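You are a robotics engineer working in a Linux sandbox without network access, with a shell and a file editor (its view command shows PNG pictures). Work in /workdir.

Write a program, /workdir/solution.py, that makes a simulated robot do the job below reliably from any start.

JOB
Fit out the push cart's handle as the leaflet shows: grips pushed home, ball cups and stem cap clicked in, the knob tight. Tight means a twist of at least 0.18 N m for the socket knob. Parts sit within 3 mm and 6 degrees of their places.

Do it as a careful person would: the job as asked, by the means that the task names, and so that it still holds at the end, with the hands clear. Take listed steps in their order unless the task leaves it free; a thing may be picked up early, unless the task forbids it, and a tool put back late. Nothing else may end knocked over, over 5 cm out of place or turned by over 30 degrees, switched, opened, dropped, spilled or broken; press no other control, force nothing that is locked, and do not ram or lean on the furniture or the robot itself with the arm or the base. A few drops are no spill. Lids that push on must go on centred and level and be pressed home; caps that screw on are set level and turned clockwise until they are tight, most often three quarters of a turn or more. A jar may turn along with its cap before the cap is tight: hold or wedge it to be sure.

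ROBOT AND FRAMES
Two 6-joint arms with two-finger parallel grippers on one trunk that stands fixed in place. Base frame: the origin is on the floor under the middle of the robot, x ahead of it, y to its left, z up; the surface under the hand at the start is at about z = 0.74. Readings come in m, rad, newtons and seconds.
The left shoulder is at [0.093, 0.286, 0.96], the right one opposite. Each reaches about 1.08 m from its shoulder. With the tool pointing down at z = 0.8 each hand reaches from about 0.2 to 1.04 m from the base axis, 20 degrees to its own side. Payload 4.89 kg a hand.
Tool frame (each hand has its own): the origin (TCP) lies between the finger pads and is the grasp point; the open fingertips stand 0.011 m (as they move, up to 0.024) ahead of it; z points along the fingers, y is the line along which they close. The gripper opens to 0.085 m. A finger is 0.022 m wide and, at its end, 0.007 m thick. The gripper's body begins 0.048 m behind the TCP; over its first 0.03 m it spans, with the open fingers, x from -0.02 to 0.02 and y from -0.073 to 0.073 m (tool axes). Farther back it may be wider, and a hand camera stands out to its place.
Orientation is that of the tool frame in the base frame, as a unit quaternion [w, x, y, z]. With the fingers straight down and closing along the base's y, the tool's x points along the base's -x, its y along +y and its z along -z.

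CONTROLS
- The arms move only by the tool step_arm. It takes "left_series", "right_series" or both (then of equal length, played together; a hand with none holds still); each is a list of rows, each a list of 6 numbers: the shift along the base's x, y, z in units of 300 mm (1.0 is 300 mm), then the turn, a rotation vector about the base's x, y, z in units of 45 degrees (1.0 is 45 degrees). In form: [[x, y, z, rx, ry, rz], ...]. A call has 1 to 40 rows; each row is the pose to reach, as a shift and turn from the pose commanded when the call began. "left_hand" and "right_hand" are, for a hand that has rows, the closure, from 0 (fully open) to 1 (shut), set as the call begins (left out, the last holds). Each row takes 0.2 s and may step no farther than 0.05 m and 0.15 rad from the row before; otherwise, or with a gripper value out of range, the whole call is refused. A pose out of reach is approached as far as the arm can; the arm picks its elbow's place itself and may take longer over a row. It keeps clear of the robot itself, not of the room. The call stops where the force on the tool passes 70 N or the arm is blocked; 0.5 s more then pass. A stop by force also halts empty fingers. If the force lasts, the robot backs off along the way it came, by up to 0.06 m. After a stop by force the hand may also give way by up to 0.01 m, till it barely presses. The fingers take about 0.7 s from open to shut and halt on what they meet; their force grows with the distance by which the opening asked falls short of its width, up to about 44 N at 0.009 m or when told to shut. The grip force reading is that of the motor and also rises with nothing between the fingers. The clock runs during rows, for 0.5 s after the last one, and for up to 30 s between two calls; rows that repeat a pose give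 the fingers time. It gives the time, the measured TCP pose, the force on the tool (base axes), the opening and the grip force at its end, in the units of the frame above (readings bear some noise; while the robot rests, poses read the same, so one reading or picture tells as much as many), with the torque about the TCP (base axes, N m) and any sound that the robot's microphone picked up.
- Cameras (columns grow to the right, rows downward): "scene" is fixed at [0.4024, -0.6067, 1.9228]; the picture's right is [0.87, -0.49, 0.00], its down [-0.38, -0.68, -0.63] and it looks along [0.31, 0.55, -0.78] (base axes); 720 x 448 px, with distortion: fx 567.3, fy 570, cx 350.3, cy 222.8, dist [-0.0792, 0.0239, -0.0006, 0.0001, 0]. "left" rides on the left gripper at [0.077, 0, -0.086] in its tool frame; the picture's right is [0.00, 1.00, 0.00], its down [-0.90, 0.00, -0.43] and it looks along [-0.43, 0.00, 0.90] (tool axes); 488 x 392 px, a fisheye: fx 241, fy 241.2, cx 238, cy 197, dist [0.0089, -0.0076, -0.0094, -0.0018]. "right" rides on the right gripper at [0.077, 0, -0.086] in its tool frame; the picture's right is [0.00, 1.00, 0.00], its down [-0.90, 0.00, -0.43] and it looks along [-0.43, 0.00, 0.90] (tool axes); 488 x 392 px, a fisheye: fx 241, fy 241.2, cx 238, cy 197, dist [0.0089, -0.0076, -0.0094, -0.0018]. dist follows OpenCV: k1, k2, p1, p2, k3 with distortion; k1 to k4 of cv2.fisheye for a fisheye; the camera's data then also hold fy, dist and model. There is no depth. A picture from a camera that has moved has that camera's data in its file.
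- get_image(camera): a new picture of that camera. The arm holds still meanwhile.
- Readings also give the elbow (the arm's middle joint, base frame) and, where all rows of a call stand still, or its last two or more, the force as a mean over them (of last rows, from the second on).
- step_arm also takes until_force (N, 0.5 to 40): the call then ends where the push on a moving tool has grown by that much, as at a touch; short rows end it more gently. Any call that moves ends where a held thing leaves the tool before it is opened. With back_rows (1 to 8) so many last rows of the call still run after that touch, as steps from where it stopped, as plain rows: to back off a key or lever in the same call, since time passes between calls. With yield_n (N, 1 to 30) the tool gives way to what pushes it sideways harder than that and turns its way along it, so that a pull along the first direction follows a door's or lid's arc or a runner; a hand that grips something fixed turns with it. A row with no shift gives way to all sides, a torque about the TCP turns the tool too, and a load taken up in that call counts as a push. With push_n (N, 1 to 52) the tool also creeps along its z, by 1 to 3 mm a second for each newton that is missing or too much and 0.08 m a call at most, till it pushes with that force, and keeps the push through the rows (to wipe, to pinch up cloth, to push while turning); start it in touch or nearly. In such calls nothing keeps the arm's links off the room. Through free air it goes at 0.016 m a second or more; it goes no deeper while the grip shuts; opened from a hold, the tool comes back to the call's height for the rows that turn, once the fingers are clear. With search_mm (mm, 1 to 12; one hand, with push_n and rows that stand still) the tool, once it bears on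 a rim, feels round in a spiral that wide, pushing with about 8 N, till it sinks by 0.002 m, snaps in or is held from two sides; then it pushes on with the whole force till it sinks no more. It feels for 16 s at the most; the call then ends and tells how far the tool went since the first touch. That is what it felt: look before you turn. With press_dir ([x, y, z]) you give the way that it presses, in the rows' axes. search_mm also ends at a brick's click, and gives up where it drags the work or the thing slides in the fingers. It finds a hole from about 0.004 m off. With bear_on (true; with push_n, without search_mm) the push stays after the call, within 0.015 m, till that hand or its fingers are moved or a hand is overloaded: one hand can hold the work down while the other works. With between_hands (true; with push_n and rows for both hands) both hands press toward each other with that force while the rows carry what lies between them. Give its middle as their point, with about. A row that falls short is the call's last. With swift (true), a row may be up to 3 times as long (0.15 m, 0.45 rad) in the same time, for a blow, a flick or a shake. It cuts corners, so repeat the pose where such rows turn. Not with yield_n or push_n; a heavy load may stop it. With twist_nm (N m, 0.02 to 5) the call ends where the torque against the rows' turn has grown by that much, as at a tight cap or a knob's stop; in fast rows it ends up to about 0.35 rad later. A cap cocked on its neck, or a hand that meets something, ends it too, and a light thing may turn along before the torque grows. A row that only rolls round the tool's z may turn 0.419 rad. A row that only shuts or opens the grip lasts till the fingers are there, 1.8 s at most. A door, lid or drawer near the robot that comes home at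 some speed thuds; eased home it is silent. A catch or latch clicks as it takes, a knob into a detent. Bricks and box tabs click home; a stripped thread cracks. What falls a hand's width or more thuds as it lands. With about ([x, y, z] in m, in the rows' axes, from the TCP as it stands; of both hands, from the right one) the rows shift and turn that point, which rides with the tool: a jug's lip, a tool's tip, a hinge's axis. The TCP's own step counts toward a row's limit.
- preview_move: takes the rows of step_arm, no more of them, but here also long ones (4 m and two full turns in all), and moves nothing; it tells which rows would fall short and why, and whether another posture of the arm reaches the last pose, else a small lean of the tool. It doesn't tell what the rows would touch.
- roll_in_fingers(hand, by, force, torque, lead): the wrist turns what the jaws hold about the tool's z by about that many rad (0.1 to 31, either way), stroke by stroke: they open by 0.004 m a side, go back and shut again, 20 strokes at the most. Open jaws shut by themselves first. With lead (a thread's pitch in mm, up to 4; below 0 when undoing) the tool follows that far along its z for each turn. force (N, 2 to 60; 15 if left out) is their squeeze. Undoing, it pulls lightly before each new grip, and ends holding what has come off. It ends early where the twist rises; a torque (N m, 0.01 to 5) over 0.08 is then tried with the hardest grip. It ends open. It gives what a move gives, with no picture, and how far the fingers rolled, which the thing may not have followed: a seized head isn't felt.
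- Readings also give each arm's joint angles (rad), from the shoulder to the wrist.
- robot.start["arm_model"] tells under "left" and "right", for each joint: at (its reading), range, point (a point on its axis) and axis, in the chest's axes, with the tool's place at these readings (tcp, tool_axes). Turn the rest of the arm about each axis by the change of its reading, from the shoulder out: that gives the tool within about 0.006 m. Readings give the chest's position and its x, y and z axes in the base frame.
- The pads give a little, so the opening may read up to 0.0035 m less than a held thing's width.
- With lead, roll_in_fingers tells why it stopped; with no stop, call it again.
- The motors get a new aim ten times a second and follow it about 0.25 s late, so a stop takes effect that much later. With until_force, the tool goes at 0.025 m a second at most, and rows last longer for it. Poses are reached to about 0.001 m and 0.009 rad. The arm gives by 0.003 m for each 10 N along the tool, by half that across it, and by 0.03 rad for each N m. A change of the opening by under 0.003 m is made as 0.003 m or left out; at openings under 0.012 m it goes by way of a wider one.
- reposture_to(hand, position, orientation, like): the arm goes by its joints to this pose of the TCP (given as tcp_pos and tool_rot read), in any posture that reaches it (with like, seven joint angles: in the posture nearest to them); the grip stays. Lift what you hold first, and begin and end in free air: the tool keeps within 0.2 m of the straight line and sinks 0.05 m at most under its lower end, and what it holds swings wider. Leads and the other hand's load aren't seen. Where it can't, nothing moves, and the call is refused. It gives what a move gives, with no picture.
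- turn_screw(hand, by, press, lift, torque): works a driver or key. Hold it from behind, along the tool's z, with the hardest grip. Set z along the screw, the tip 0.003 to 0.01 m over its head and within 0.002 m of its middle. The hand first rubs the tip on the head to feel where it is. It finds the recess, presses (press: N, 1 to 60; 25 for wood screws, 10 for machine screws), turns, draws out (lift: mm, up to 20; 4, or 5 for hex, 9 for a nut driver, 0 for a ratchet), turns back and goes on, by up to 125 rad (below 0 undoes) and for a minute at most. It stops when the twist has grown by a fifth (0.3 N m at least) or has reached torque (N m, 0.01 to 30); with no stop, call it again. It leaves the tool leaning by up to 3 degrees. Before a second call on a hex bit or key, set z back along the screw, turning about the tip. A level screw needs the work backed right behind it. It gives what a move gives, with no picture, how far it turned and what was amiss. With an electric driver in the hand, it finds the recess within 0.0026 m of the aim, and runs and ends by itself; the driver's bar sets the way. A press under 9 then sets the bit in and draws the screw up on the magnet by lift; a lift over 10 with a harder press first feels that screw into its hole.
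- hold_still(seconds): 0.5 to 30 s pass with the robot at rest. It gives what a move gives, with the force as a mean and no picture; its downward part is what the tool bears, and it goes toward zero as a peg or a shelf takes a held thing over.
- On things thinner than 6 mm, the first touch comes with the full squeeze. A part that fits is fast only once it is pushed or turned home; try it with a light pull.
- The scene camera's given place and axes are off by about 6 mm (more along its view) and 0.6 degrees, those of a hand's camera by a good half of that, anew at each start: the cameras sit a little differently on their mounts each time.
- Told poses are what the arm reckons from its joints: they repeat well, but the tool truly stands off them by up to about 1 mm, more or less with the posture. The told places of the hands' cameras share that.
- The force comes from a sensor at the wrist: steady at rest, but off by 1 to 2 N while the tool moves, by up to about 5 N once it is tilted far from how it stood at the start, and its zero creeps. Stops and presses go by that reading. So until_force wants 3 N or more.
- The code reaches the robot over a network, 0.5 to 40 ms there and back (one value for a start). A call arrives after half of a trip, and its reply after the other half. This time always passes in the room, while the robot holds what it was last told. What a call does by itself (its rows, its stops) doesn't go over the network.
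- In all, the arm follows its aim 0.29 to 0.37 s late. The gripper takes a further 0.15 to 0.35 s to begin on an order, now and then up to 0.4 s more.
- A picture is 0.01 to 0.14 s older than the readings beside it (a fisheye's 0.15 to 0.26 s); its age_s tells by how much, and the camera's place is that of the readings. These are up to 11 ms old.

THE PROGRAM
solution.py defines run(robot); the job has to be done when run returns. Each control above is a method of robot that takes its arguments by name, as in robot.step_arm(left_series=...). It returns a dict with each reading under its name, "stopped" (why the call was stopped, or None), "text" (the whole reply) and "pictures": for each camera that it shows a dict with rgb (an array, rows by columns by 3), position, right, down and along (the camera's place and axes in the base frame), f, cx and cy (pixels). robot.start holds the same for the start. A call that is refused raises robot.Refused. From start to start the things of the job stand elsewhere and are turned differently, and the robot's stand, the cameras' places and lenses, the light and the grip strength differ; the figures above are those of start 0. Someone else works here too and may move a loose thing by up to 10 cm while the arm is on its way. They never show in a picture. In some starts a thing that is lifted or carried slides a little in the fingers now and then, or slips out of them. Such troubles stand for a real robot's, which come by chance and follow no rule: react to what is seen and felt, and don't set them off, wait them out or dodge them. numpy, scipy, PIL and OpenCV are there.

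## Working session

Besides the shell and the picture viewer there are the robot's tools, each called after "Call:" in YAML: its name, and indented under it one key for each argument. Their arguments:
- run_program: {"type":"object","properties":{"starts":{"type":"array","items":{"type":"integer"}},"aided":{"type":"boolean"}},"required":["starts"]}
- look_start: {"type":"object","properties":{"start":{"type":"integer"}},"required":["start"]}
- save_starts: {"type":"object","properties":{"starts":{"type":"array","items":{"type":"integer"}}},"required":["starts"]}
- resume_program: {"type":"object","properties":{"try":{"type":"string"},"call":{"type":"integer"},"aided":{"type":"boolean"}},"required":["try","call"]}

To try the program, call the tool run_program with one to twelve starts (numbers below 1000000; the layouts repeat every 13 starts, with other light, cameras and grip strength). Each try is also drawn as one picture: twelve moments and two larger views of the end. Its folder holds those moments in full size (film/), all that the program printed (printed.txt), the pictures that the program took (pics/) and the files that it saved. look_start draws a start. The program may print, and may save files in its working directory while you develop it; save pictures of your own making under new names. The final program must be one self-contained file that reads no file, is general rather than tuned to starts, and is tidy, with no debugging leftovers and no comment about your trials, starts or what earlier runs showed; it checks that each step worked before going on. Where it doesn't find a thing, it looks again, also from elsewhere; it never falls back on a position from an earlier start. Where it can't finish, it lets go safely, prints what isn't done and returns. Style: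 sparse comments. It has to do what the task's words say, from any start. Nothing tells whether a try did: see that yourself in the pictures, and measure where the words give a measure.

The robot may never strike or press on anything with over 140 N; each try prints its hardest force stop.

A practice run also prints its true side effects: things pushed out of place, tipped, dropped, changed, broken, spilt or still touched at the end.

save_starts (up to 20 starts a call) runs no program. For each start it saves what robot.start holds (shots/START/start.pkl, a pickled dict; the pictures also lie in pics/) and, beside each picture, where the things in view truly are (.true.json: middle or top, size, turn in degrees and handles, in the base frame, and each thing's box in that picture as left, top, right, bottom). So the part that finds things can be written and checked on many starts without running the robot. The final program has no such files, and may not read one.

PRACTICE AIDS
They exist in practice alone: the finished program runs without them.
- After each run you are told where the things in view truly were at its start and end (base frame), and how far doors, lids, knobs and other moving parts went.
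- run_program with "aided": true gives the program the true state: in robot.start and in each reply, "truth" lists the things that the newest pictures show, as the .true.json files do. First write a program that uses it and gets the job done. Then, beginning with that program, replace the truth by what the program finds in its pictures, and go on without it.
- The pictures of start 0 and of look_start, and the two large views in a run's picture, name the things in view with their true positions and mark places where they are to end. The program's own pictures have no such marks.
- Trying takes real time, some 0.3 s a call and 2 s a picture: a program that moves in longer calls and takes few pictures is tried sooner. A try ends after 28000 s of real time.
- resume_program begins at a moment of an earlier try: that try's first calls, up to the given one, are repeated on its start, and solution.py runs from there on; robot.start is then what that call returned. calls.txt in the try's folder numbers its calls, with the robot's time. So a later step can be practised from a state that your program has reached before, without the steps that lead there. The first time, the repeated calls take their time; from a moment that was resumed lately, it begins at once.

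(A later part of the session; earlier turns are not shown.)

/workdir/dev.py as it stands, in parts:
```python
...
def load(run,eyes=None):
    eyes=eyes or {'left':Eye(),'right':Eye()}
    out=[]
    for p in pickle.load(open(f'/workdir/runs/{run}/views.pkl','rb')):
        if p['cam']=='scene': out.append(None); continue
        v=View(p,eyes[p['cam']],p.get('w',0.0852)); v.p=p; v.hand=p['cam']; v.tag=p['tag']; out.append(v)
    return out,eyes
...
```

Call:
run_program:
  starts: [0,1,2,3,5,7]
  aided: true

```text
start 0: the program ran to its end; ended at 585 s after 337 calls; force stops 0; side effects: none; picture: runs/009_start0/film.png
truly, at the start (base frame, m): foam grip middle [0.72, 0.267, 0.756], turned -89.0 degrees; foam grip middle [0.665, 0.103, 0.756], turned -57.0 degrees; golf ball middle [0.942, 0.435, 0.77], turned -86.0 degrees; golf ball middle [0.946, 0.377, 0.77], turned -86.0 degrees; golf ball middle [0.95, 0.319, 0.77], turned -86.0 degrees; golf tee middle [0.938, -0.14, 0.772], turned -65.0 degrees; golf tee middle [0.954, -0.172, 0.772], turned -65.0 degrees; golf tee middle [0.969, -0.205, 0.772], turned -65.0 degrees; score pencil middle [0.982, -0.237, 0.789], turned -65.0 degrees; club brush middle [0.919, -0.102, 0.793], turned -65.0 degrees; console lid middle [0.772, 0.462, 0.752], turned -93.0 degrees; drink holder middle [0.67, 0.393, 0.768], turned -78.0 degrees; umbrella socket middle [0.838, -0.156, 0.758], turned -116.0 degrees; umbrella tube middle [0.746, -0.277, 0.795], turned -98.0 degrees; stem cap middle [0.658, 0.238, 0.747], turned -56.0 degrees; ball cup middle [0.908, 0.513, 0.751], turned -106.0 degrees
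truly, at the end (base frame, m): foam grip middle [0.753, 0.196, 0.791], turned -90.0 degrees; foam grip middle [0.753, -0.016, 0.791], turned 90.0 degrees; golf ball middle [0.809, 0.09, 0.817], turned -147.0 degrees; golf ball middle [0.809, 0.03, 0.817], turned -86.0 degrees; golf ball middle [0.809, 0.15, 0.817], turned -132.0 degrees; golf tee middle [0.87, 0.077, 0.795], turned -110.0 degrees; golf tee middle [0.869, 0.049, 0.795], turned 24.0 degrees; golf tee middle [0.869, 0.023, 0.795], turned 24.0 degrees; score pencil middle [0.869, -0.006, 0.812], turned -55.0 degrees; club brush middle [0.805, -0.007, 0.816], turned 10.0 degrees; console lid middle [0.866, 0.144, 0.795], turned 90.0 degrees; drink holder middle [0.855, 0.251, 0.77], turned -90.0 degrees; umbrella socket middle [0.854, -0.071, 0.808], turned -91.0 degrees; umbrella tube middle [0.855, -0.094, 0.857], turned -83.0 degrees; stem cap middle [0.755, 0.09, 0.817], turned -70.0 degrees; ball cup middle [0.809, 0.03, 0.791], turned -136.0 degrees

start 1: the program ran to its end; ended at 942 s after 580 calls; force stops 0; side effects: none; picture: runs/009_start1/film.png
truly, at the start (base frame, m): foam grip middle [0.685, 0.16, 0.756], turned -99.0 degrees; foam grip middle [0.664, -0.038, 0.756], turned -60.0 degrees; golf ball middle [0.92, 0.521, 0.77], turned -89.0 degrees; golf ball middle [0.921, 0.463, 0.77], turned -89.0 degrees; golf ball middle [0.922, 0.405, 0.77], turned -89.0 degrees; golf tee middle [0.984, -0.223, 0.772], turned -114.0 degrees; golf tee middle [0.969, -0.256, 0.772], turned -114.0 degrees; golf tee middle [0.954, -0.289, 0.772], turned -114.0 degrees; score pencil middle [0.939, -0.321, 0.789], turned -114.0 degrees; club brush middle [1.0, -0.184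, 0.793], turned -114.0 degrees; console lid middle [0.772, 0.395, 0.752], turned -89.0 degrees; drink holder middle [0.657, 0.427, 0.768], turned -89.0 degrees; umbrella socket middle [0.86, -0.166, 0.758], turned -111.0 degrees; umbrella tube middle [0.774, -0.138, 0.795], turned -87.0 degrees; stem cap middle [0.657, 0.261, 0.747], turned -83.0 degrees; ball cup middle [0.77, 0.492, 0.751], turned -54.0 degrees
truly, at the end (base frame, m): foam grip middle [0.753, 0.196, 0.791], turned 90.0 degrees; foam grip middle [0.753, -0.016, 0.791], turned -90.0 degrees; golf ball middle [0.809, 0.03, 0.817], turned -149.0 degrees; golf ball middle [0.809, 0.15, 0.817], turned -149.0 degrees; golf ball middle [0.923, 0.404, 0.77], turned -89.0 degrees; golf tee middle [0.869, 0.078, 0.795], turned -98.0 degrees; golf tee middle [0.87, 0.05, 0.795], turned -52.0 degrees; golf tee middle [0.954, -0.289, 0.772], turned -114.0 degrees; score pencil middle [0.869, -0.006, 0.812], turned -98.0 degrees; club brush middle [0.805, -0.007, 0.816], turned -60.0 degrees; console lid middle [0.866, 0.144, 0.795], turned 90.0 degrees; drink holder middle [0.855, 0.251, 0.77], turned -90.0 degrees; umbrella socket middle [0.855, -0.071, 0.808], turned -89.0 degrees; umbrella tube middle [0.855, -0.094, 0.857], turned -88.0 degrees; stem cap middle [0.755, 0.09, 0.817], turned -96.0 degrees; ball cup middle [0.809, 0.03, 0.791], turned -87.0 degrees

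start 2: the program ran to its end; ended at 675 s after 374 calls; force stops 0; side effects: none; picture: runs/009_start2/film.png
truly, at the start (base frame, m): foam grip middle [0.659, 0.149, 0.756], turned -90.0 degrees; foam grip middle [0.701, -0.045, 0.756], turned -68.0 degrees; golf ball middle [1.005, 0.506, 0.77], turned -124.0 degrees; golf ball middle [0.972, 0.459, 0.77], turned -124.0 degrees; golf ball middle [0.939, 0.411, 0.77], turned -124.0 degrees; golf tee middle [0.913, -0.153, 0.772], turned -87.0 degrees; golf tee middle [0.915, -0.189, 0.772], turned -87.0 degrees; golf tee middle [0.916, -0.225, 0.772], turned -87.0 degrees; score pencil middle [0.917, -0.261, 0.789], turned -87.0 degrees; club brush middle [0.909, -0.111, 0.793], turned -87.0 degrees; console lid middle [0.709, 0.476, 0.752], turned -74.0 degrees; drink holder middle [0.756, 0.323, 0.768], turned -65.0 degrees; umbrella socket middle [0.824, -0.211, 0.758], turned -75.0 degrees; umbrella tube middle [0.734, -0.228, 0.795], turned -70.0 degrees; stem cap middle [0.718, 0.22, 0.747], turned -65.0 degrees; ball cup middle [0.803, 0.51, 0.751], turned -120.0 degrees
truly, at the end (base frame, m): foam grip middle [0.753, 0.196, 0.791], turned -90.0 degrees; foam grip middle [0.753, -0.016, 0.791], turned 90.0 degrees; golf ball middle [0.809, 0.09, 0.817], turned -155.0 degrees; golf ball middle [0.809, 0.03, 0.817], turned 173.0 degrees; golf ball middle [0.809, 0.15, 0.817], turned 176.0 degrees; golf tee middle [0.87, 0.077, 0.795], turned -102.0 degrees; golf tee middle [0.869, 0.051, 0.795], turned 18.0 degrees; golf tee middle [0.869, 0.023, 0.795], turned 17.0 degrees; score pencil middle [0.87, -0.006, 0.812], turned -72.0 degrees; club brush middle [0.805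, -0.006, 0.816], turned 168.0 degrees; console lid middle [0.867, 0.144, 0.795], turned 90.0 degrees; drink holder middle [0.855, 0.251, 0.77], turned -90.0 degrees; umbrella socket middle [0.854, -0.071, 0.808], turned -90.0 degrees; umbrella tube middle [0.854, -0.094, 0.857], turned -55.0 degrees; stem cap middle [0.755, 0.09, 0.817], turned -81.0 degrees; ball cup middle [0.809, 0.03, 0.791], turned -149.0 degrees

start 3: the program ran to its end; ended at 665 s after 386 calls; force stops 0; side effects: none; picture: runs/009_start3/film.png
truly, at the start (base frame, m): foam grip middle [0.669, 0.115, 0.756], turned -87.0 degrees; foam grip middle [0.646, -0.015, 0.756], turned -102.0 degrees; golf ball middle [0.99, 0.457, 0.77], turned -63.0 degrees; golf ball middle [1.016, 0.405, 0.77], turned -63.0 degrees; golf ball middle [1.043, 0.354, 0.77], turned -63.0 degrees; golf tee middle [0.919, -0.135, 0.772], turned -96.0 degrees; golf tee middle [0.916, -0.17, 0.772], turned -96.0 degrees; golf tee middle [0.912, -0.206, 0.772], turned -96.0 degrees; score pencil middle [0.907, -0.241, 0.789], turned -96.0 degrees; club brush middle [0.922, -0.092, 0.793], turned -96.0 degrees; console lid middle [0.778, 0.43, 0.752], turned -89.0 degrees; drink holder middle [0.671, 0.421, 0.768], turned -105.0 degrees; umbrella socket middle [0.75, -0.198, 0.758], turned -109.0 degrees; umbrella tube middle [0.637, -0.245, 0.795], turned -93.0 degrees; stem cap middle [0.667, 0.202, 0.747], turned -99.0 degrees; ball cup middle [0.854, 0.522, 0.751], turned -105.0 degrees
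truly, at the end (base frame, m): foam grip middle [0.753, 0.196, 0.791], turned -90.0 degrees; foam grip middle [0.753, -0.016, 0.791], turned -90.0 degrees; golf ball middle [0.809, 0.09, 0.817], turned -64.0 degrees; golf ball middle [0.809, 0.03, 0.817], turned -80.0 degrees; golf ball middle [0.809, 0.15, 0.817], turned -108.0 degrees; golf tee middle [0.868, 0.078, 0.795], turned -111.0 degrees; golf tee middle [0.869, 0.049, 0.795], turned -66.0 degrees; golf tee middle [0.869, 0.023, 0.795], turned 24.0 degrees; score pencil middle [0.869, -0.006, 0.812], turned -81.0 degrees; club brush middle [0.805, -0.006, 0.816], turned -44.0 degrees; console lid middle [0.866, 0.145, 0.795], turned 90.0 degrees; drink holder middle [0.855, 0.251, 0.77], turned -90.0 degrees; umbrella socket middle [0.855, -0.071, 0.808], turned -90.0 degrees; umbrella tube middle [0.855, -0.094, 0.857], turned -78.0 degrees; stem cap middle [0.755, 0.09, 0.817], turned -24.0 degrees; ball cup middle [0.809, 0.03, 0.791], turned -151.0 degrees

start 5: the program ran to its end; ended at 859 s after 496 calls; force stops 0; side effects: none; picture: runs/009_start5/film.png
truly, at the start (base frame, m): foam grip middle [0.79, 0.268, 0.756], turned -81.0 degrees; foam grip middle [0.663, 0.036, 0.756], turned -119.0 degrees; golf ball middle [0.915, 0.417, 0.77], turned -90.0 degrees; golf ball middle [0.915, 0.359, 0.77], turned -90.0 degrees; golf ball middle [0.915, 0.301, 0.77], turned -90.0 degrees; golf tee middle [0.988, -0.104, 0.772], turned -118.0 degrees; golf tee middle [0.971, -0.136, 0.772], turned -118.0 degrees; golf tee middle [0.954, -0.167, 0.772], turned -118.0 degrees; score pencil middle [0.936, -0.198, 0.789], turned -118.0 degrees; club brush middle [1.007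, -0.066, 0.793], turned -118.0 degrees; console lid middle [0.773, 0.442, 0.752], turned -99.0 degrees; drink holder middle [0.677, 0.441, 0.768], turned -104.0 degrees; umbrella socket middle [0.848, -0.191, 0.758], turned -73.0 degrees; umbrella tube middle [0.7, -0.279, 0.795], turned -84.0 degrees; stem cap middle [0.705, 0.303, 0.747], turned -123.0 degrees; ball cup middle [0.87, 0.492, 0.751], turned -61.0 degrees
truly, at the end (base frame, m): foam grip middle [0.753, 0.196, 0.791], turned -90.0 degrees; foam grip middle [0.753, -0.016, 0.791], turned -90.0 degrees; golf ball middle [0.809, 0.09, 0.817], turned -151.0 degrees; golf ball middle [0.809, 0.03, 0.806], turned -179.0 degrees; golf ball middle [0.809, 0.15, 0.817], turned -136.0 degrees; golf tee middle [0.869, 0.078, 0.795], turned -122.0 degrees; golf tee middle [0.87, 0.05, 0.795], turned -74.0 degrees; golf tee middle [0.87, 0.022, 0.795], turned -86.0 degrees; score pencil middle [0.869, -0.004, 0.812], turned -113.0 degrees; club brush middle [0.805, -0.007, 0.816], turned -73.0 degrees; console lid middle [0.866, 0.145, 0.795], turned 90.0 degrees; drink holder middle [0.855, 0.251, 0.77], turned -90.0 degrees; umbrella socket middle [0.854, -0.071, 0.808], turned -93.0 degrees; umbrella tube middle [0.852, -0.095, 0.857], turned -62.0 degrees; stem cap middle [0.755, 0.09, 0.817], turned -139.0 degrees; ball cup middle [0.809, 0.09, 0.791], turned -91.0 degrees

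start 7: the program ran to its end; ended at 780 s after 437 calls; force stops 0; side effects: none; picture: runs/009_start7/film.png
truly, at the start (base frame, m): foam grip middle [0.64, 0.141, 0.756], turned -83.0 degrees; foam grip middle [0.695, -0.06, 0.756], turned -81.0 degrees; golf ball middle [0.932, 0.476, 0.77], turned -98.0 degrees; golf ball middle [0.923, 0.419, 0.77], turned -98.0 degrees; golf ball middle [0.914, 0.362, 0.77], turned -98.0 degrees; golf tee middle [0.932, -0.126, 0.772], turned -92.0 degrees; golf tee middle [0.931, -0.162, 0.772], turned -92.0 degrees; golf tee middle [0.929, -0.198, 0.772], turned -92.0 degrees; score pencil middle [0.927, -0.233, 0.789], turned -92.0 degrees; club brush middle [0.932, -0.084, 0.793], turned -92.0 degrees; console lid middle [0.76, 0.489, 0.752], turned -84.0 degrees; drink holder middle [0.765, 0.34, 0.768], turned -84.0 degrees; umbrella socket middle [0.852, -0.15, 0.758], turned -93.0 degrees; umbrella tube middle [0.756, -0.159, 0.795], turned -87.0 degrees; stem cap middle [0.657, 0.267, 0.747], turned -75.0 degrees; ball cup middle [0.835, 0.502, 0.751], turned -98.0 degrees
truly, at the end (base frame, m): foam grip middle [0.753, 0.196, 0.791], turned -90.0 degrees; foam grip middle [0.753, -0.017, 0.791], turned -90.0 degrees; golf ball middle [0.809, 0.09, 0.817], turned -158.0 degrees; golf ball middle [0.809, 0.03, 0.817], turned 172.0 degrees; golf ball middle [0.809, 0.15, 0.817], turned -144.0 degrees; golf tee middle [0.87, 0.078, 0.795], turned -112.0 degrees; golf tee middle [0.869, 0.05, 0.795], turned -62.0 degrees; golf tee middle [0.869, 0.023, 0.795], turned 27.0 degrees; score pencil middle [0.869, -0.006, 0.812], turned -77.0 degrees; club brush middle [0.805, -0.006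, 0.816], turned -13.0 degrees; console lid middle [0.866, 0.144, 0.795], turned 90.0 degrees; drink holder middle [0.861, 0.262, 0.768], turned 33.0 degrees; umbrella socket middle [0.856, -0.071, 0.808], turned -89.0 degrees; umbrella tube middle [0.855, -0.094, 0.857], turned -88.0 degrees; stem cap middle [0.755, 0.09, 0.817], turned -90.0 degrees; ball cup middle [0.809, 0.03, 0.791], turned -127.0 degrees
```

```bash
cd /workdir; for s in 0 1 2 3 5 7; do echo "== $s"; grep -E "TROUBLE|GAVE|aside|refound|drawing|crack|thud" runs/009_start$s/log.txt | cut -c1-160 | uniq -c; done; awk '/STATE .* foam grip/{c++} c==1' runs/009_start0/log.txt | cut -c1-200
```

```text
== 0
      1    > drawing out [-7.66 -6.43  2.  ]
== 1
      1    > ===== aside umbrella tube right [0.8102, -0.2629, 0.74] 15.0
      5    > TROUBLE the left arm did not arrive: it fell short
      5    > TROUBLE the ball cup was not caught
      1    > GAVE UP
      1    > TROUBLE the left arm did not arrive: it fell short
      1    > ===== aside ball cup left [0.662, 0.069, 0.74] 2.3
      1    > TROUBLE the ball cup was not caught
      1    > ===== aside ball cup left [0.662, 0.069, 0.74] 2.6
      1    > TROUBLE the ball cup was not caught
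      1    > ===== aside ball cup left [0.662, 0.069, 0.74] 2.2
      1    > TROUBLE the ball cup was not caught
      1    > ===== aside ball cup left [0.662, 0.069, 0.74] 2.1
      1    > TROUBLE the ball cup was not caught
      1    > ===== aside ball cup left [0.662, 0.069, 0.74] 2.6
      1    > TROUBLE the ball cup was not caught
      1    > ===== aside ball cup left [0.662, 0.069, 0.74] 2.4
      1    > TROUBLE the ball cup was not caught
      1    > ===== aside ball cup left [0.662, 0.069, 0.74] 2.4
      1    > TROUBLE the ball cup was not caught
      1    > ===== aside ball cup left [0.662, 0.069, 0.74] 2.6
      1    > TROUBLE the ball cup was not caught
      1    > GAVE UP
      1    > refound golf tee [0.9552, -0.2875, 0.745]
      1    > TROUBLE the golf tee has moved
      1    > refound golf tee [0.9562, -0.288, 0.745]
      1    > TROUBLE the golf tee has moved
      1    > refound golf tee [0.9545, -0.2875, 0.745]
      1    > TROUBLE the golf tee has moved
      1    > refound golf tee [0.9532, -0.2876, 0.745]
      1    > TROUBLE the golf tee has moved
      1    > refound golf tee [0.9537, -0.2876, 0.745]
      1    > TROUBLE the golf tee has moved
      1    > refound golf tee [0.9545, -0.2881, 0.745]
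      1    > TROUBLE the golf tee has moved
      1    > refound golf tee [0.9533, -0.2876, 0.745]
      1    > TROUBLE the golf tee has moved
      1    > refound golf tee [0.9575, -0.2884, 0.745]
      1    > TROUBLE the golf tee has moved
      1    > GAVE UP
== 2
      1    > ===== aside drink holder left [0.6586, 0.328, 0.74] 15.0
== 3
      1    > ===== aside knob right [0.8397, -0.1744, 0.74] 7.0
      1    > TROUBLE the left arm did not arrive: it fell short
== 5
      8    > TROUBLE the left arm did not arrive: it fell short
      1    > GAVE UP
      1    > TROUBLE the left arm did not arrive: it fell short
      1    | heard: thud
      1    > TROUBLE the part left the fingers
      1    > refound knob [0.7729, -0.1517, 0.74]
      1    > TROUBLE the part left the fingers
      1    > TROUBLE the knob was not found
      1    > GAVE UP
== 7
      1    > ===== aside drink holder left [0.6586, 0.463, 0.74] 15.0
      1    > ===== aside umbrella tube right [0.7801, -0.2479, 0.74] 15.0
      3    > TROUBLE the left arm did not arrive: it fell short
      1    > drawing out [-10.   -17.32   2.  ]
STATE 23 foam grip
   > ===== foam grip left 12.1 0.76
24 r 9  t 47.7 [0.6202, -0.3797, 0.9999] F [0.0, -0.4, 0.2] M [0.05, 0.03, 0.0] w 0.0852 0.0
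25 l 14 {left_hand: 0.42} t 51.1 [0.7203, 0.2876, 0.8092] F [0.5, 0.1, 0.7] M [-0.03, 0.07, 0.01] w 0.0492 0.1
26 look left
   > sighted foam grip [-0.55 -1.37  0.04  0.    0.    0.16] 0.89
27 l 1  t 52.1 [0.7193, 0.2857, 0.803] F [0.1, -0.4, 0.9] M [0.03, 0.01, -0.01] w 0.0492 0.0
28 l 4 {until_force: 6} t 54.1 [0.7196, 0.2862, 0.7682] F [0.1, 0.6, 0.9] M [-0.07, 0.0, 0.01] w 0.0492 0.1
29 l 1 {left_hand: 0.69} t 55.4 [0.7196, 0.2862, 0.7683] F [-0.3, 0.5, 1.0] M [-0.06, -0.06, 0.0] w 0.0288 9.0
   > grasp miss [-0.03 -0.42 -0.76 -0.88 -0.36  3.38] 0.0288
30 l 3  t 56.6 [0.7197, 0.2861, 0.7918] F [-0.1, 0.1, -0.2] M [0.0, -0.03, -0.01] w 0.0288 9.1
31 l 11  t 59.6 [0.7543, 0.3304, 0.8049] F [0.3, 0.1, 0.4] M [-0.02, 0.04, -0.01] w 0.0288 8.8
32 look left
   > held [-2.01 -0.35 -0.41 -0.02  0.48  4.87] 0.84
   > TRUE slide [0.0, 0.0, -0.0] tilt 1 pitch 0
   > console [0. 0. 0. 0. 0. 0.] 0.0
33 l 2  t 60.8 [0.754, 0.3231, 0.8049] F [0.4, 0.6, 0.5] M [-0.1, 0.06, -0.02] w 0.0288 9.9
34 l 1  t 61.6 [0.7544, 0.3218, 0.8058] F [0.2, 0.4, 0.1] M [-0.07, 0.03, -0.01] w 0.0288 9.6
35 l 1  t 62.5 [0.7542, 0.3233, 0.8048] F [0.0, 0.2, 0.1] M [-0.04, -0.02, -0.02] w 0.0288 8.9
36 l 4 {until_force: 8} t 63.9 [0.7544, 0.316, 0.8047] F [-0.5, 1.4, -0.6] M [0.11, -0.02, -0.04] w 0.0324 22.4
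   | stopped in row 4 (left hand): touch
   > first touch True 97.94 [ -0.64 -97.94   0.38   1.1    3.27   3.74]
37 l 2 {push_n: 10, search_mm: 4} t 76.5 [0.7536, 0.261, 0.804] F [-1.4, 2.0, -2.4] M [0.02, 0.05, -0.04] w 0.0328 28.1
   > searched 42.97 [  0.16 -42.94   1.08  -1.72   3.27   5.15]
38 l 1 {left_hand: 1.0} t 78.0 [0.7537, 0.2606, 0.8039] F [-2.6, 1.7, -2.1] M [-0.02, 0.08, -0.08] w 0.0328 43.3
   > width 0.0328
39 l 12 {until_force: 32} t 81.3 [0.7536, 0.2151, 0.8038] F [-1.9, 5.6, -2.9] M [-0.09, 0.03, -0.04] w 0.0328 42.9
   | stopped in row 12 (left hand): touch
   > pushed -2.89
40 l 1  t 82.1 [0.7536, 0.2152, 0.8037] F [-0.3, 1.8, -3.4] M [0.2, 0.04, -0.03] w 0.0328 43.2
41 l 1 {left_hand: 0.54} t 83.3 [0.7538, 0.2152, 0.805] F [0.3, 0.7, 0.4] M [-0.1, 0.03, 0.0] w 0.0396 0.0
42 l 6  t 85.2 [0.7536, 0.2147, 0.8501] F [0.4, 0.0, 0.1] M [-0.01, 0.04, -0.02] w 0.0396 0.0
43 look left
   > seated [-0.52 -0.47 -0.01 21.59  0.2   0.  ] 0.99
   > TRUE [0.753, 0.196, 0.791] -90.0 4
```

```bash
cd /workdir && awk '/STATE .* knob/{c=1} /STATE .* tube/{c=0} c==1' runs/009_start0/log.txt | cut -c1-200
```

```text
STATE 288 knob
   > ===== knob right 15.0 0.58
289 r 13 {right_hand: 0.44} t 513.6 [0.6488, -0.0369, 0.8029] F [0.7, 0.3, 0.8] M [-0.07, 0.12, 0.01] w 0.0476 0.2
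290 look right
   > sighted knob [ 1.8   0.64 -0.01  0.    0.   33.25] 0.72
291 r 1  t 514.5 [0.6503, -0.0363, 0.7965] F [0.8, 0.5, 0.7] M [-0.1, 0.13, 0.01] w 0.0476 0.0
292 r 3 {until_force: 6} t 516.1 [0.6508, -0.0363, 0.7731] F [1.0, 0.1, 0.7] M [-0.03, 0.18, 0.01] w 0.0476 0.1
293 r 1 {right_hand: 1.0} t 518.0 [0.6508, -0.0363, 0.7731] F [0.9, 0.3, 0.4] M [-0.06, 0.17, 0.0] w 0.032 43.7
   > grasp miss [-0.24  0.03 -0.43 -1.43 -0.81  0.48] 0.032
294 r 3  t 519.2 [0.6505, -0.0362, 0.7965] F [1.0, 0.3, -0.8] M [-0.06, 0.16, -0.03] w 0.032 43.8
295 r 21  t 524.5 [0.8568, -0.0403, 0.8563] F [0.8, 0.5, 0.6] M [-0.1, 0.13, 0.0] w 0.032 44.4
296 look right
   > held [-0.03  0.32  0.01 -0.1   0.08 -0.2 ] 0.65
   > console [ 0.02  0.45 -0.09  0.    0.    0.  ] 0.59
297 r 3  t 526.1 [0.8558, -0.0399, 0.8459] F [0.8, 0.3, 0.3] M [-0.07, 0.15, 0.0] w 0.032 44.1
298 r 4 {until_force: 4} t 527.3 [0.8564, -0.0411, 0.8418] F [3.8, -1.2, 0.4] M [0.03, 0.05, 0.02] w 0.032 44.0
   | stopped in row 3 (right hand): touch
   > first touch True 7.05 [-0.37  1.22 -7.05 -1.61 -1.8  -0.06]
299 r 12 {push_n: 4, twist_nm: 0.1} t 530.3 [0.855, -0.0415, 0.8414] F [-2.3, -5.4, 4.0] M [-0.08, 0.14, 0.01] w 0.032 43.5
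   > stroke 0 6.64 None
300 r 1 {right_hand: 0.53} t 532.0 [0.855, -0.0417, 0.8414] F [1.2, 0.1, 0.5] M [-0.05, 0.17, -0.02] w 0.0404 0.1
301 r 10  t 534.6 [0.8555, -0.0383, 0.8393] F [0.7, -0.2, 0.1] M [-0.02, 0.12, -0.02] w 0.0404 0.0
302 r 1 {right_hand: 1.0} t 536.0 [0.8551, -0.0385, 0.8395] F [-1.2, -1.4, 0.3] M [-0.08, 0.12, 0.0] w 0.0316 43.4
303 r 12 {push_n: 4, twist_nm: 0.1} t 538.5 [0.8559, -0.039, 0.8396] F [1.6, 0.0, 0.7] M [-0.1, 0.17, -0.04] w 0.0316 43.7
   | stopped in row 5 (right hand): the torque grew by the amount asked
   > stroke 1 4.86 stopped in row 5 (right hand): the torque grew by the amount asked; the commanded pose is now the measured one
304 r 3  t 539.8 [0.8559, -0.039, 0.8396] F [1.0, 0.7, 0.1] M [-0.15, 0.11, 0.02] w 0.0316 43.3
   > twist 24.1 [-0.15, 0.11, 0.02] 0.0316
305 r 3  t 541.0 [0.856, -0.039, 0.8396] F [0.7, 0.5, 0.7] M [-0.12, 0.09, 0.02] w 0.0316 43.6
   > twist 25.6 [-0.12, 0.09, 0.02] 0.0316
306 r 3  t 542.2 [0.856, -0.0391, 0.8396] F [0.9, 0.6, 0.3] M [-0.12, 0.11, 0.02] w 0.0316 44.2
   > twist 26.8 [-0.12, 0.11, 0.02] 0.0316
307 r 3  t 543.5 [0.856, -0.0391, 0.8396] F [1.1, 0.5, -0.1] M [-0.13, 0.13, 0.03] w 0.0316 43.9
   > twist 28.3 [-0.13, 0.13, 0.03] 0.0316
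308 r 3  t 544.7 [0.8561, -0.0391, 0.8396] F [0.8, 0.7, 0.5] M [-0.15, 0.12, 0.02] w 0.0316 43.9
   > twist 29.9 [-0.15, 0.12, 0.02] 0.0316
309 r 3  t 546.0 [0.8561, -0.0392, 0.8396] F [0.9, 0.1, 0.4] M [-0.08, 0.12, 0.01] w 0.0316 43.0
   > twist 31.1 [-0.08, 0.12, 0.01] 0.0316
310 r 3  t 547.2 [0.8561, -0.0392, 0.8396] F [0.6, 0.4, 0.1] M [-0.11, 0.08, 0.01] w 0.0316 44.0
   > twist 32.5 [-0.11, 0.08, 0.01] 0.0316
311 r 3  t 548.4 [0.8562, -0.0392, 0.8396] F [1.1, 0.2, 0.6] M [-0.08, 0.16, 0.01] w 0.0316 44.1
   > twist 34.1 [-0.08, 0.16, 0.01] 0.0316
312 r 3  t 549.7 [0.8562, -0.0392, 0.8396] F [0.7, 0.7, 0.4] M [-0.17, 0.1, 0.02] w 0.0316 43.7
   > twist 35.3 [-0.17, 0.1, 0.02] 0.0316
313 r 3  t 550.9 [0.8562, -0.0393, 0.8396] F [1.0, 0.3, 0.0] M [-0.1, 0.12, 0.02] w 0.0316 43.3
   > twist 36.7 [-0.1, 0.12, 0.02] 0.0316
314 r 3  t 552.1 [0.8563, -0.0393, 0.8395] F [0.8, 0.3, -0.3] M [-0.1, 0.1, 0.03] w 0.0316 43.2
   > twist 38.4 [-0.1, 0.1, 0.03] 0.0316
315 r 3  t 553.4 [0.8563, -0.0393, 0.8395] F [1.2, 0.5, 0.1] M [-0.15, 0.14, 0.02] w 0.0316 43.9
   > twist 39.6 [-0.15, 0.14, 0.02] 0.0316
316 r 3  t 554.6 [0.8563, -0.0394, 0.8395] F [0.8, 0.4, 0.0] M [-0.1, 0.11, 0.02] w 0.0316 44.5
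   > twist 41.1 [-0.1, 0.11, 0.02] 0.0316
317 r 3  t 555.9 [0.8563, -0.0394, 0.8395] F [4.4, 0.2, 0.1] M [-0.15, 0.16, 0.01] w 0.0316 43.7
   > twist 42.6 [-0.15, 0.16, 0.01] 0.0316
318 r 1 {right_hand: 0.56} t 557.1 [0.8554, -0.0389, 0.8395] F [1.3, 0.8, 0.2] M [-0.13, 0.19, 0.01] w 0.0372 0.0
319 r 6  t 558.9 [0.8563, -0.039, 0.8842] F [0.5, 0.3, -0.7] M [-0.07, 0.09, -0.02] w 0.0372 0.1
320 look right
   > seated [-0.77 -0.69  0.04  2.09 -5.97  0.  ] 0.32
```

```bash
cd /workdir && for s in 0 1 2 3 5 7; do echo "== $s"; awk '/STATE .* foam grip/{c=1} /STATE .* stem cap/{c=0} c==1' runs/009_start$s/log.txt | grep -E "first touch|searched|pushed|seated|TRUE \[|until_force: 32" | cut -c1-170; done; ls shots/0 shots/0/pics; python3 - <<'E'
import json
t=json.load(open('/workdir/shots/0/pics/000_scene.true.json'))
print(type(t), t.keys() if isinstance(t,dict) else len(t))
print(json.dumps(t)[:1500])
E
```

```text
== 0
   > first touch True 97.94 [ -0.64 -97.94   0.38   1.1    3.27   3.74]
   > searched 42.97 [  0.16 -42.94   1.08  -1.72   3.27   5.15]
39 l 12 {until_force: 32} t 81.3 [0.7536, 0.2151, 0.8038] F [-1.9, 5.6, -2.9] M [-0.09, 0.03, -0.04] w 0.0328 42.9
   > pushed -2.89
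   > seated [-0.52 -0.47 -0.01 21.59  0.2   0.  ] 0.99
   > TRUE [0.753, 0.196, 0.791] -90.0 4
   > first touch True 99.17 [ 0.4  99.1  -0.07  6.58  2.66  3.54]
   | the left tool went since the first touch: [0.0024, 0.0775, -0.0011]
   > searched 19.4 [ -1.2   19.4    1.33   0.96   2.65 -16.27]
58 l 8 {until_force: 32} t 117.3 [0.7525, -0.0337, 0.8031] F [1.2, -2.6, 0.3] M [-0.03, 0.01, -0.09] w 0.0328 42.3
   > pushed -2.6
   > seated [  0.99  -0.52  -0.09 -23.63   0.88  -0.  ] 0.92
   > TRUE [0.753, -0.016, 0.791] 90.0 0
== 1
   > first touch True 100.46 [  -0.39 -100.42    0.45   -3.08   -5.78    1.14]
   > searched 35.7 [ -0.39 -35.62   0.55  -5.9   -8.22   4.29]
39 l 11 {until_force: 32} t 86.8 [0.7542, 0.2327, 0.8062] F [-1.9, 2.9, -3.4] M [0.1, 0.03, -0.01] w 0.0328 25.3
   > pushed -0.18
   > seated [ 0.16 -0.1  -0.02 -6.21 -0.07  0.  ] 0.97
   > TRUE [0.753, 0.196, 0.791] 90.0 3
   > first touch True 101.56 [  0.25 101.52  -0.08   2.97   2.87  -1.11]
   > searched 21.86 [ 0.55 21.82  0.22  2.98  2.87 -2.53]
72 l 8 {until_force: 32} t 148.0 [0.7535, -0.0375, 0.8031] F [-0.5, -1.8, -1.3] M [-0.14, -0.06, 0.05] w 0.0328 29.8
   > pushed 1.2
   > seated [-1.1  -0.25  0.01  1.76 -0.45  0.  ] 1.0
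   > TRUE [0.753, -0.016, 0.791] -90.0 2
== 2
   > first touch True 97.27 [  0.08 -97.21   0.11  -5.49  -1.9   -0.85]
   > searched 18.56 [ -0.02 -18.51   0.51  -4.06   5.17  -0.86]
49 l 7 {until_force: 32} t 101.6 [0.7524, 0.2129, 0.8041] F [0.3, 5.5, -2.1] M [0.0, 0.03, -0.02] w 0.0329 42.6
   > pushed -2.43
   > seated [-0.25 -0.04 -0.01 19.2  -0.24  0.  ] 0.93
   > TRUE [0.753, 0.196, 0.791] -90.0 1
   > first touch True 100.78 [ -0.07 100.71   0.46   4.97   4.07  -1.93]
   > searched 20.9 [-0.17 20.81  0.46  6.37  2.67 -2.11]
70 r 8 {until_force: 32} t 150.6 [0.7528, -0.0548, 0.8055] F [0.4, -1.2, -1.7] M [-0.06, 0.08, -0.01] w 0.0329 42.1
   > pushed 0.72
   > seated [-0.19 -0.01  0.07 -1.82 -0.31  0.  ] 0.94
   > TRUE [0.753, -0.016, 0.791] 90.0 2
== 3
   > first touch True 99.09 [ -0.4  -99.06  -0.08  -1.96   2.02   2.65]
   > searched 19.05 [  0.2  -19.06   0.52   0.87   2.02   2.65]
52 l 8 {until_force: 32} t 102.7 [0.7527, 0.2147, 0.8039] F [-0.3, 2.8, -2.2] M [0.14, -0.03, 0.0] w 0.0328 26.4
   > pushed -1.19
   > seated [-0.1  -0.05 -0.05 23.43 -0.07 -0.  ] 0.97
   > TRUE [0.753, 0.196, 0.791] -90.0 3
   > first touch True 100.33 [ -0.3  100.3    0.33   2.54   0.84   3.77]
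   > searched 22.06 [ 0.2  22.    0.53  5.36  0.84  3.76]
72 r 8 {until_force: 32} t 144.4 [0.7531, -0.0361, 0.8038] F [0.7, -2.1, -3.1] M [-0.23, 0.02, -0.05] w 0.0328 26.5
   > pushed -0.24
   > seated [ 0.18 -0.34 -0.07 -7.6   0.04  0.  ] 0.91
   > TRUE [0.753, -0.016, 0.791] -90.0 1
== 5
   > first touch True 97.73 [ -0.85 -97.67   0.31  -5.05  -0.37  -2.4 ]
   > searched 17.83 [ -0.35 -17.77   0.51  -5.05  -0.37  -2.4 ]
37 l 7 {until_force: 32} t 80.1 [0.7529, 0.2139, 0.8033] F [-0.1, 3.4, -0.7] M [-0.08, -0.03, -0.02] w 0.0327 29.9
   > pushed -1.67
   > seated [ 0.32  1.02 -0.04 -4.06 -0.28 -0.  ] 0.87
   > TRUE [0.753, 0.196, 0.791] -90.0 3
   > first touch False 87.47 [ -0.12  87.45   0.09   0.91   4.12 -10.43]
54 r 21 {until_force: 32} t 110.6 [0.7529, -0.0349, 0.8036] F [-1.3, -2.0, -1.1] M [-0.15, -0.07, -0.06] w 0.0327 30.3
   > pushed -0.56
   > seated [-0.36 -1.35 -0.09 12.45  0.19  0.  ] 0.84
   > TRUE [0.753, -0.016, 0.791] -90.0 3
== 7
   > first touch True 97.39 [ -0.15 -97.31  -0.53  -6.27   5.99   3.39]
   > searched 17.79 [ -0.05 -17.71  -0.03  -6.27   5.99   1.98]
52 l 7 {until_force: 32} t 109.2 [0.7535, 0.2149, 0.8029] F [-0.8, 2.8, -1.5] M [0.04, -0.04, -0.02] w 0.0328 25.3
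   > pushed -2.18
   > seated [ 0.29 -0.04 -0.01 19.56 -1.2   0.  ] 0.96
   > TRUE [0.753, 0.196, 0.791] -90.0 0
   > first touch True 101.32 [ -1.   101.27  -0.65   4.61  -2.84  -2.44]
   > searched 21.42 [ 0.1  21.47  0.15 -3.87 -0.01 -2.44]
102 r 8 {until_force: 32} t 209.9 [0.7528, -0.0356, 0.803] F [-2.1, -2.2, 0.5] M [-0.21, -0.04, -0.07] w 0.0328 25.8
   > pushed 0.32
   > seated [-0.1  -1.65 -0.11  9.4   0.32 -0.  ] 0.81
   > TRUE [0.753, -0.017, 0.791] -90.0 2
shots/0:
pics
start.pkl

shots/0/pics:
000_left.json
000_left.png
000_left.true.json
000_right.json
000_right.png
000_right.true.json
000_scene.json
000_scene.png
000_scene.true.json
<class 'dict'> dict_keys(['time_s', 'things'])
{"time_s": 0.0, "things": [{"name": "foam grip", "centre": [0.72, 0.267, 0.756], "size": [0.1, 0.033, 0.033], "yaw": -89.0, "tilt": 0, "foot_top_z": [0.74, 0.773], "box": [275, 209, 303, 244]}, {"name": "foam grip", "centre": [0.665, 0.103, 0.756], "size": [0.1, 0.033, 0.033], "yaw": -57.0, "tilt": 0, "foot_top_z": [0.74, 0.773], "box": [277, 267, 299, 283]}, {"name": "golf ball", "centre": [0.942, 0.435, 0.77], "size": [0.043, 0.043, 0.043], "yaw": -86.0, "tilt": 0, "foot_top_z": [0.749, 0.791], "box": [325, 147, 340, 161]}, {"name": "golf ball", "centre": [0.946, 0.377, 0.77], "size": [0.043, 0.043, 0.043], "yaw": -86.0, "tilt": 0, "foot_top_z": [0.749, 0.791], "box": [336, 159, 351, 173]}, {"name": "golf ball", "centre": [0.95, 0.319, 0.77], "size": [0.043, 0.043, 0.043], "yaw": -86.0, "tilt": 0, "foot_top_z": [0.749, 0.791], "box": [347, 171, 362, 186]}, {"name": "golf tee", "centre": [0.938, -0.14, 0.772], "size": [0.011, 0.011, 0.054], "yaw": -65.0, "tilt": 3, "foot_top_z": [0.745, 0.799], "box": [446, 296, 453, 309]}, {"name": "golf tee", "centre": [0.954, -0.172, 0.772], "size":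 [0.011, 0.011, 0.054], "yaw": -65.0, "tilt": 3, "foot_top_z": [0.745, 0.799], "box": [459, 305, 466, 317]}, {"name": "golf tee", "centre": [0.969, -0.205, 0.772], "size": [0.011, 0.011, 0.054], "yaw": -65.0, "tilt": 3, "foot_top_z": [0.745, 0.799], "box": [473, 312, 480, 324]}, {"name": "score pencil", "centre": [0.982, -0.237, 0.789], "size": [0.007, 0.007, 0.088], "yaw": -65.0, "tilt": 0, "f
```

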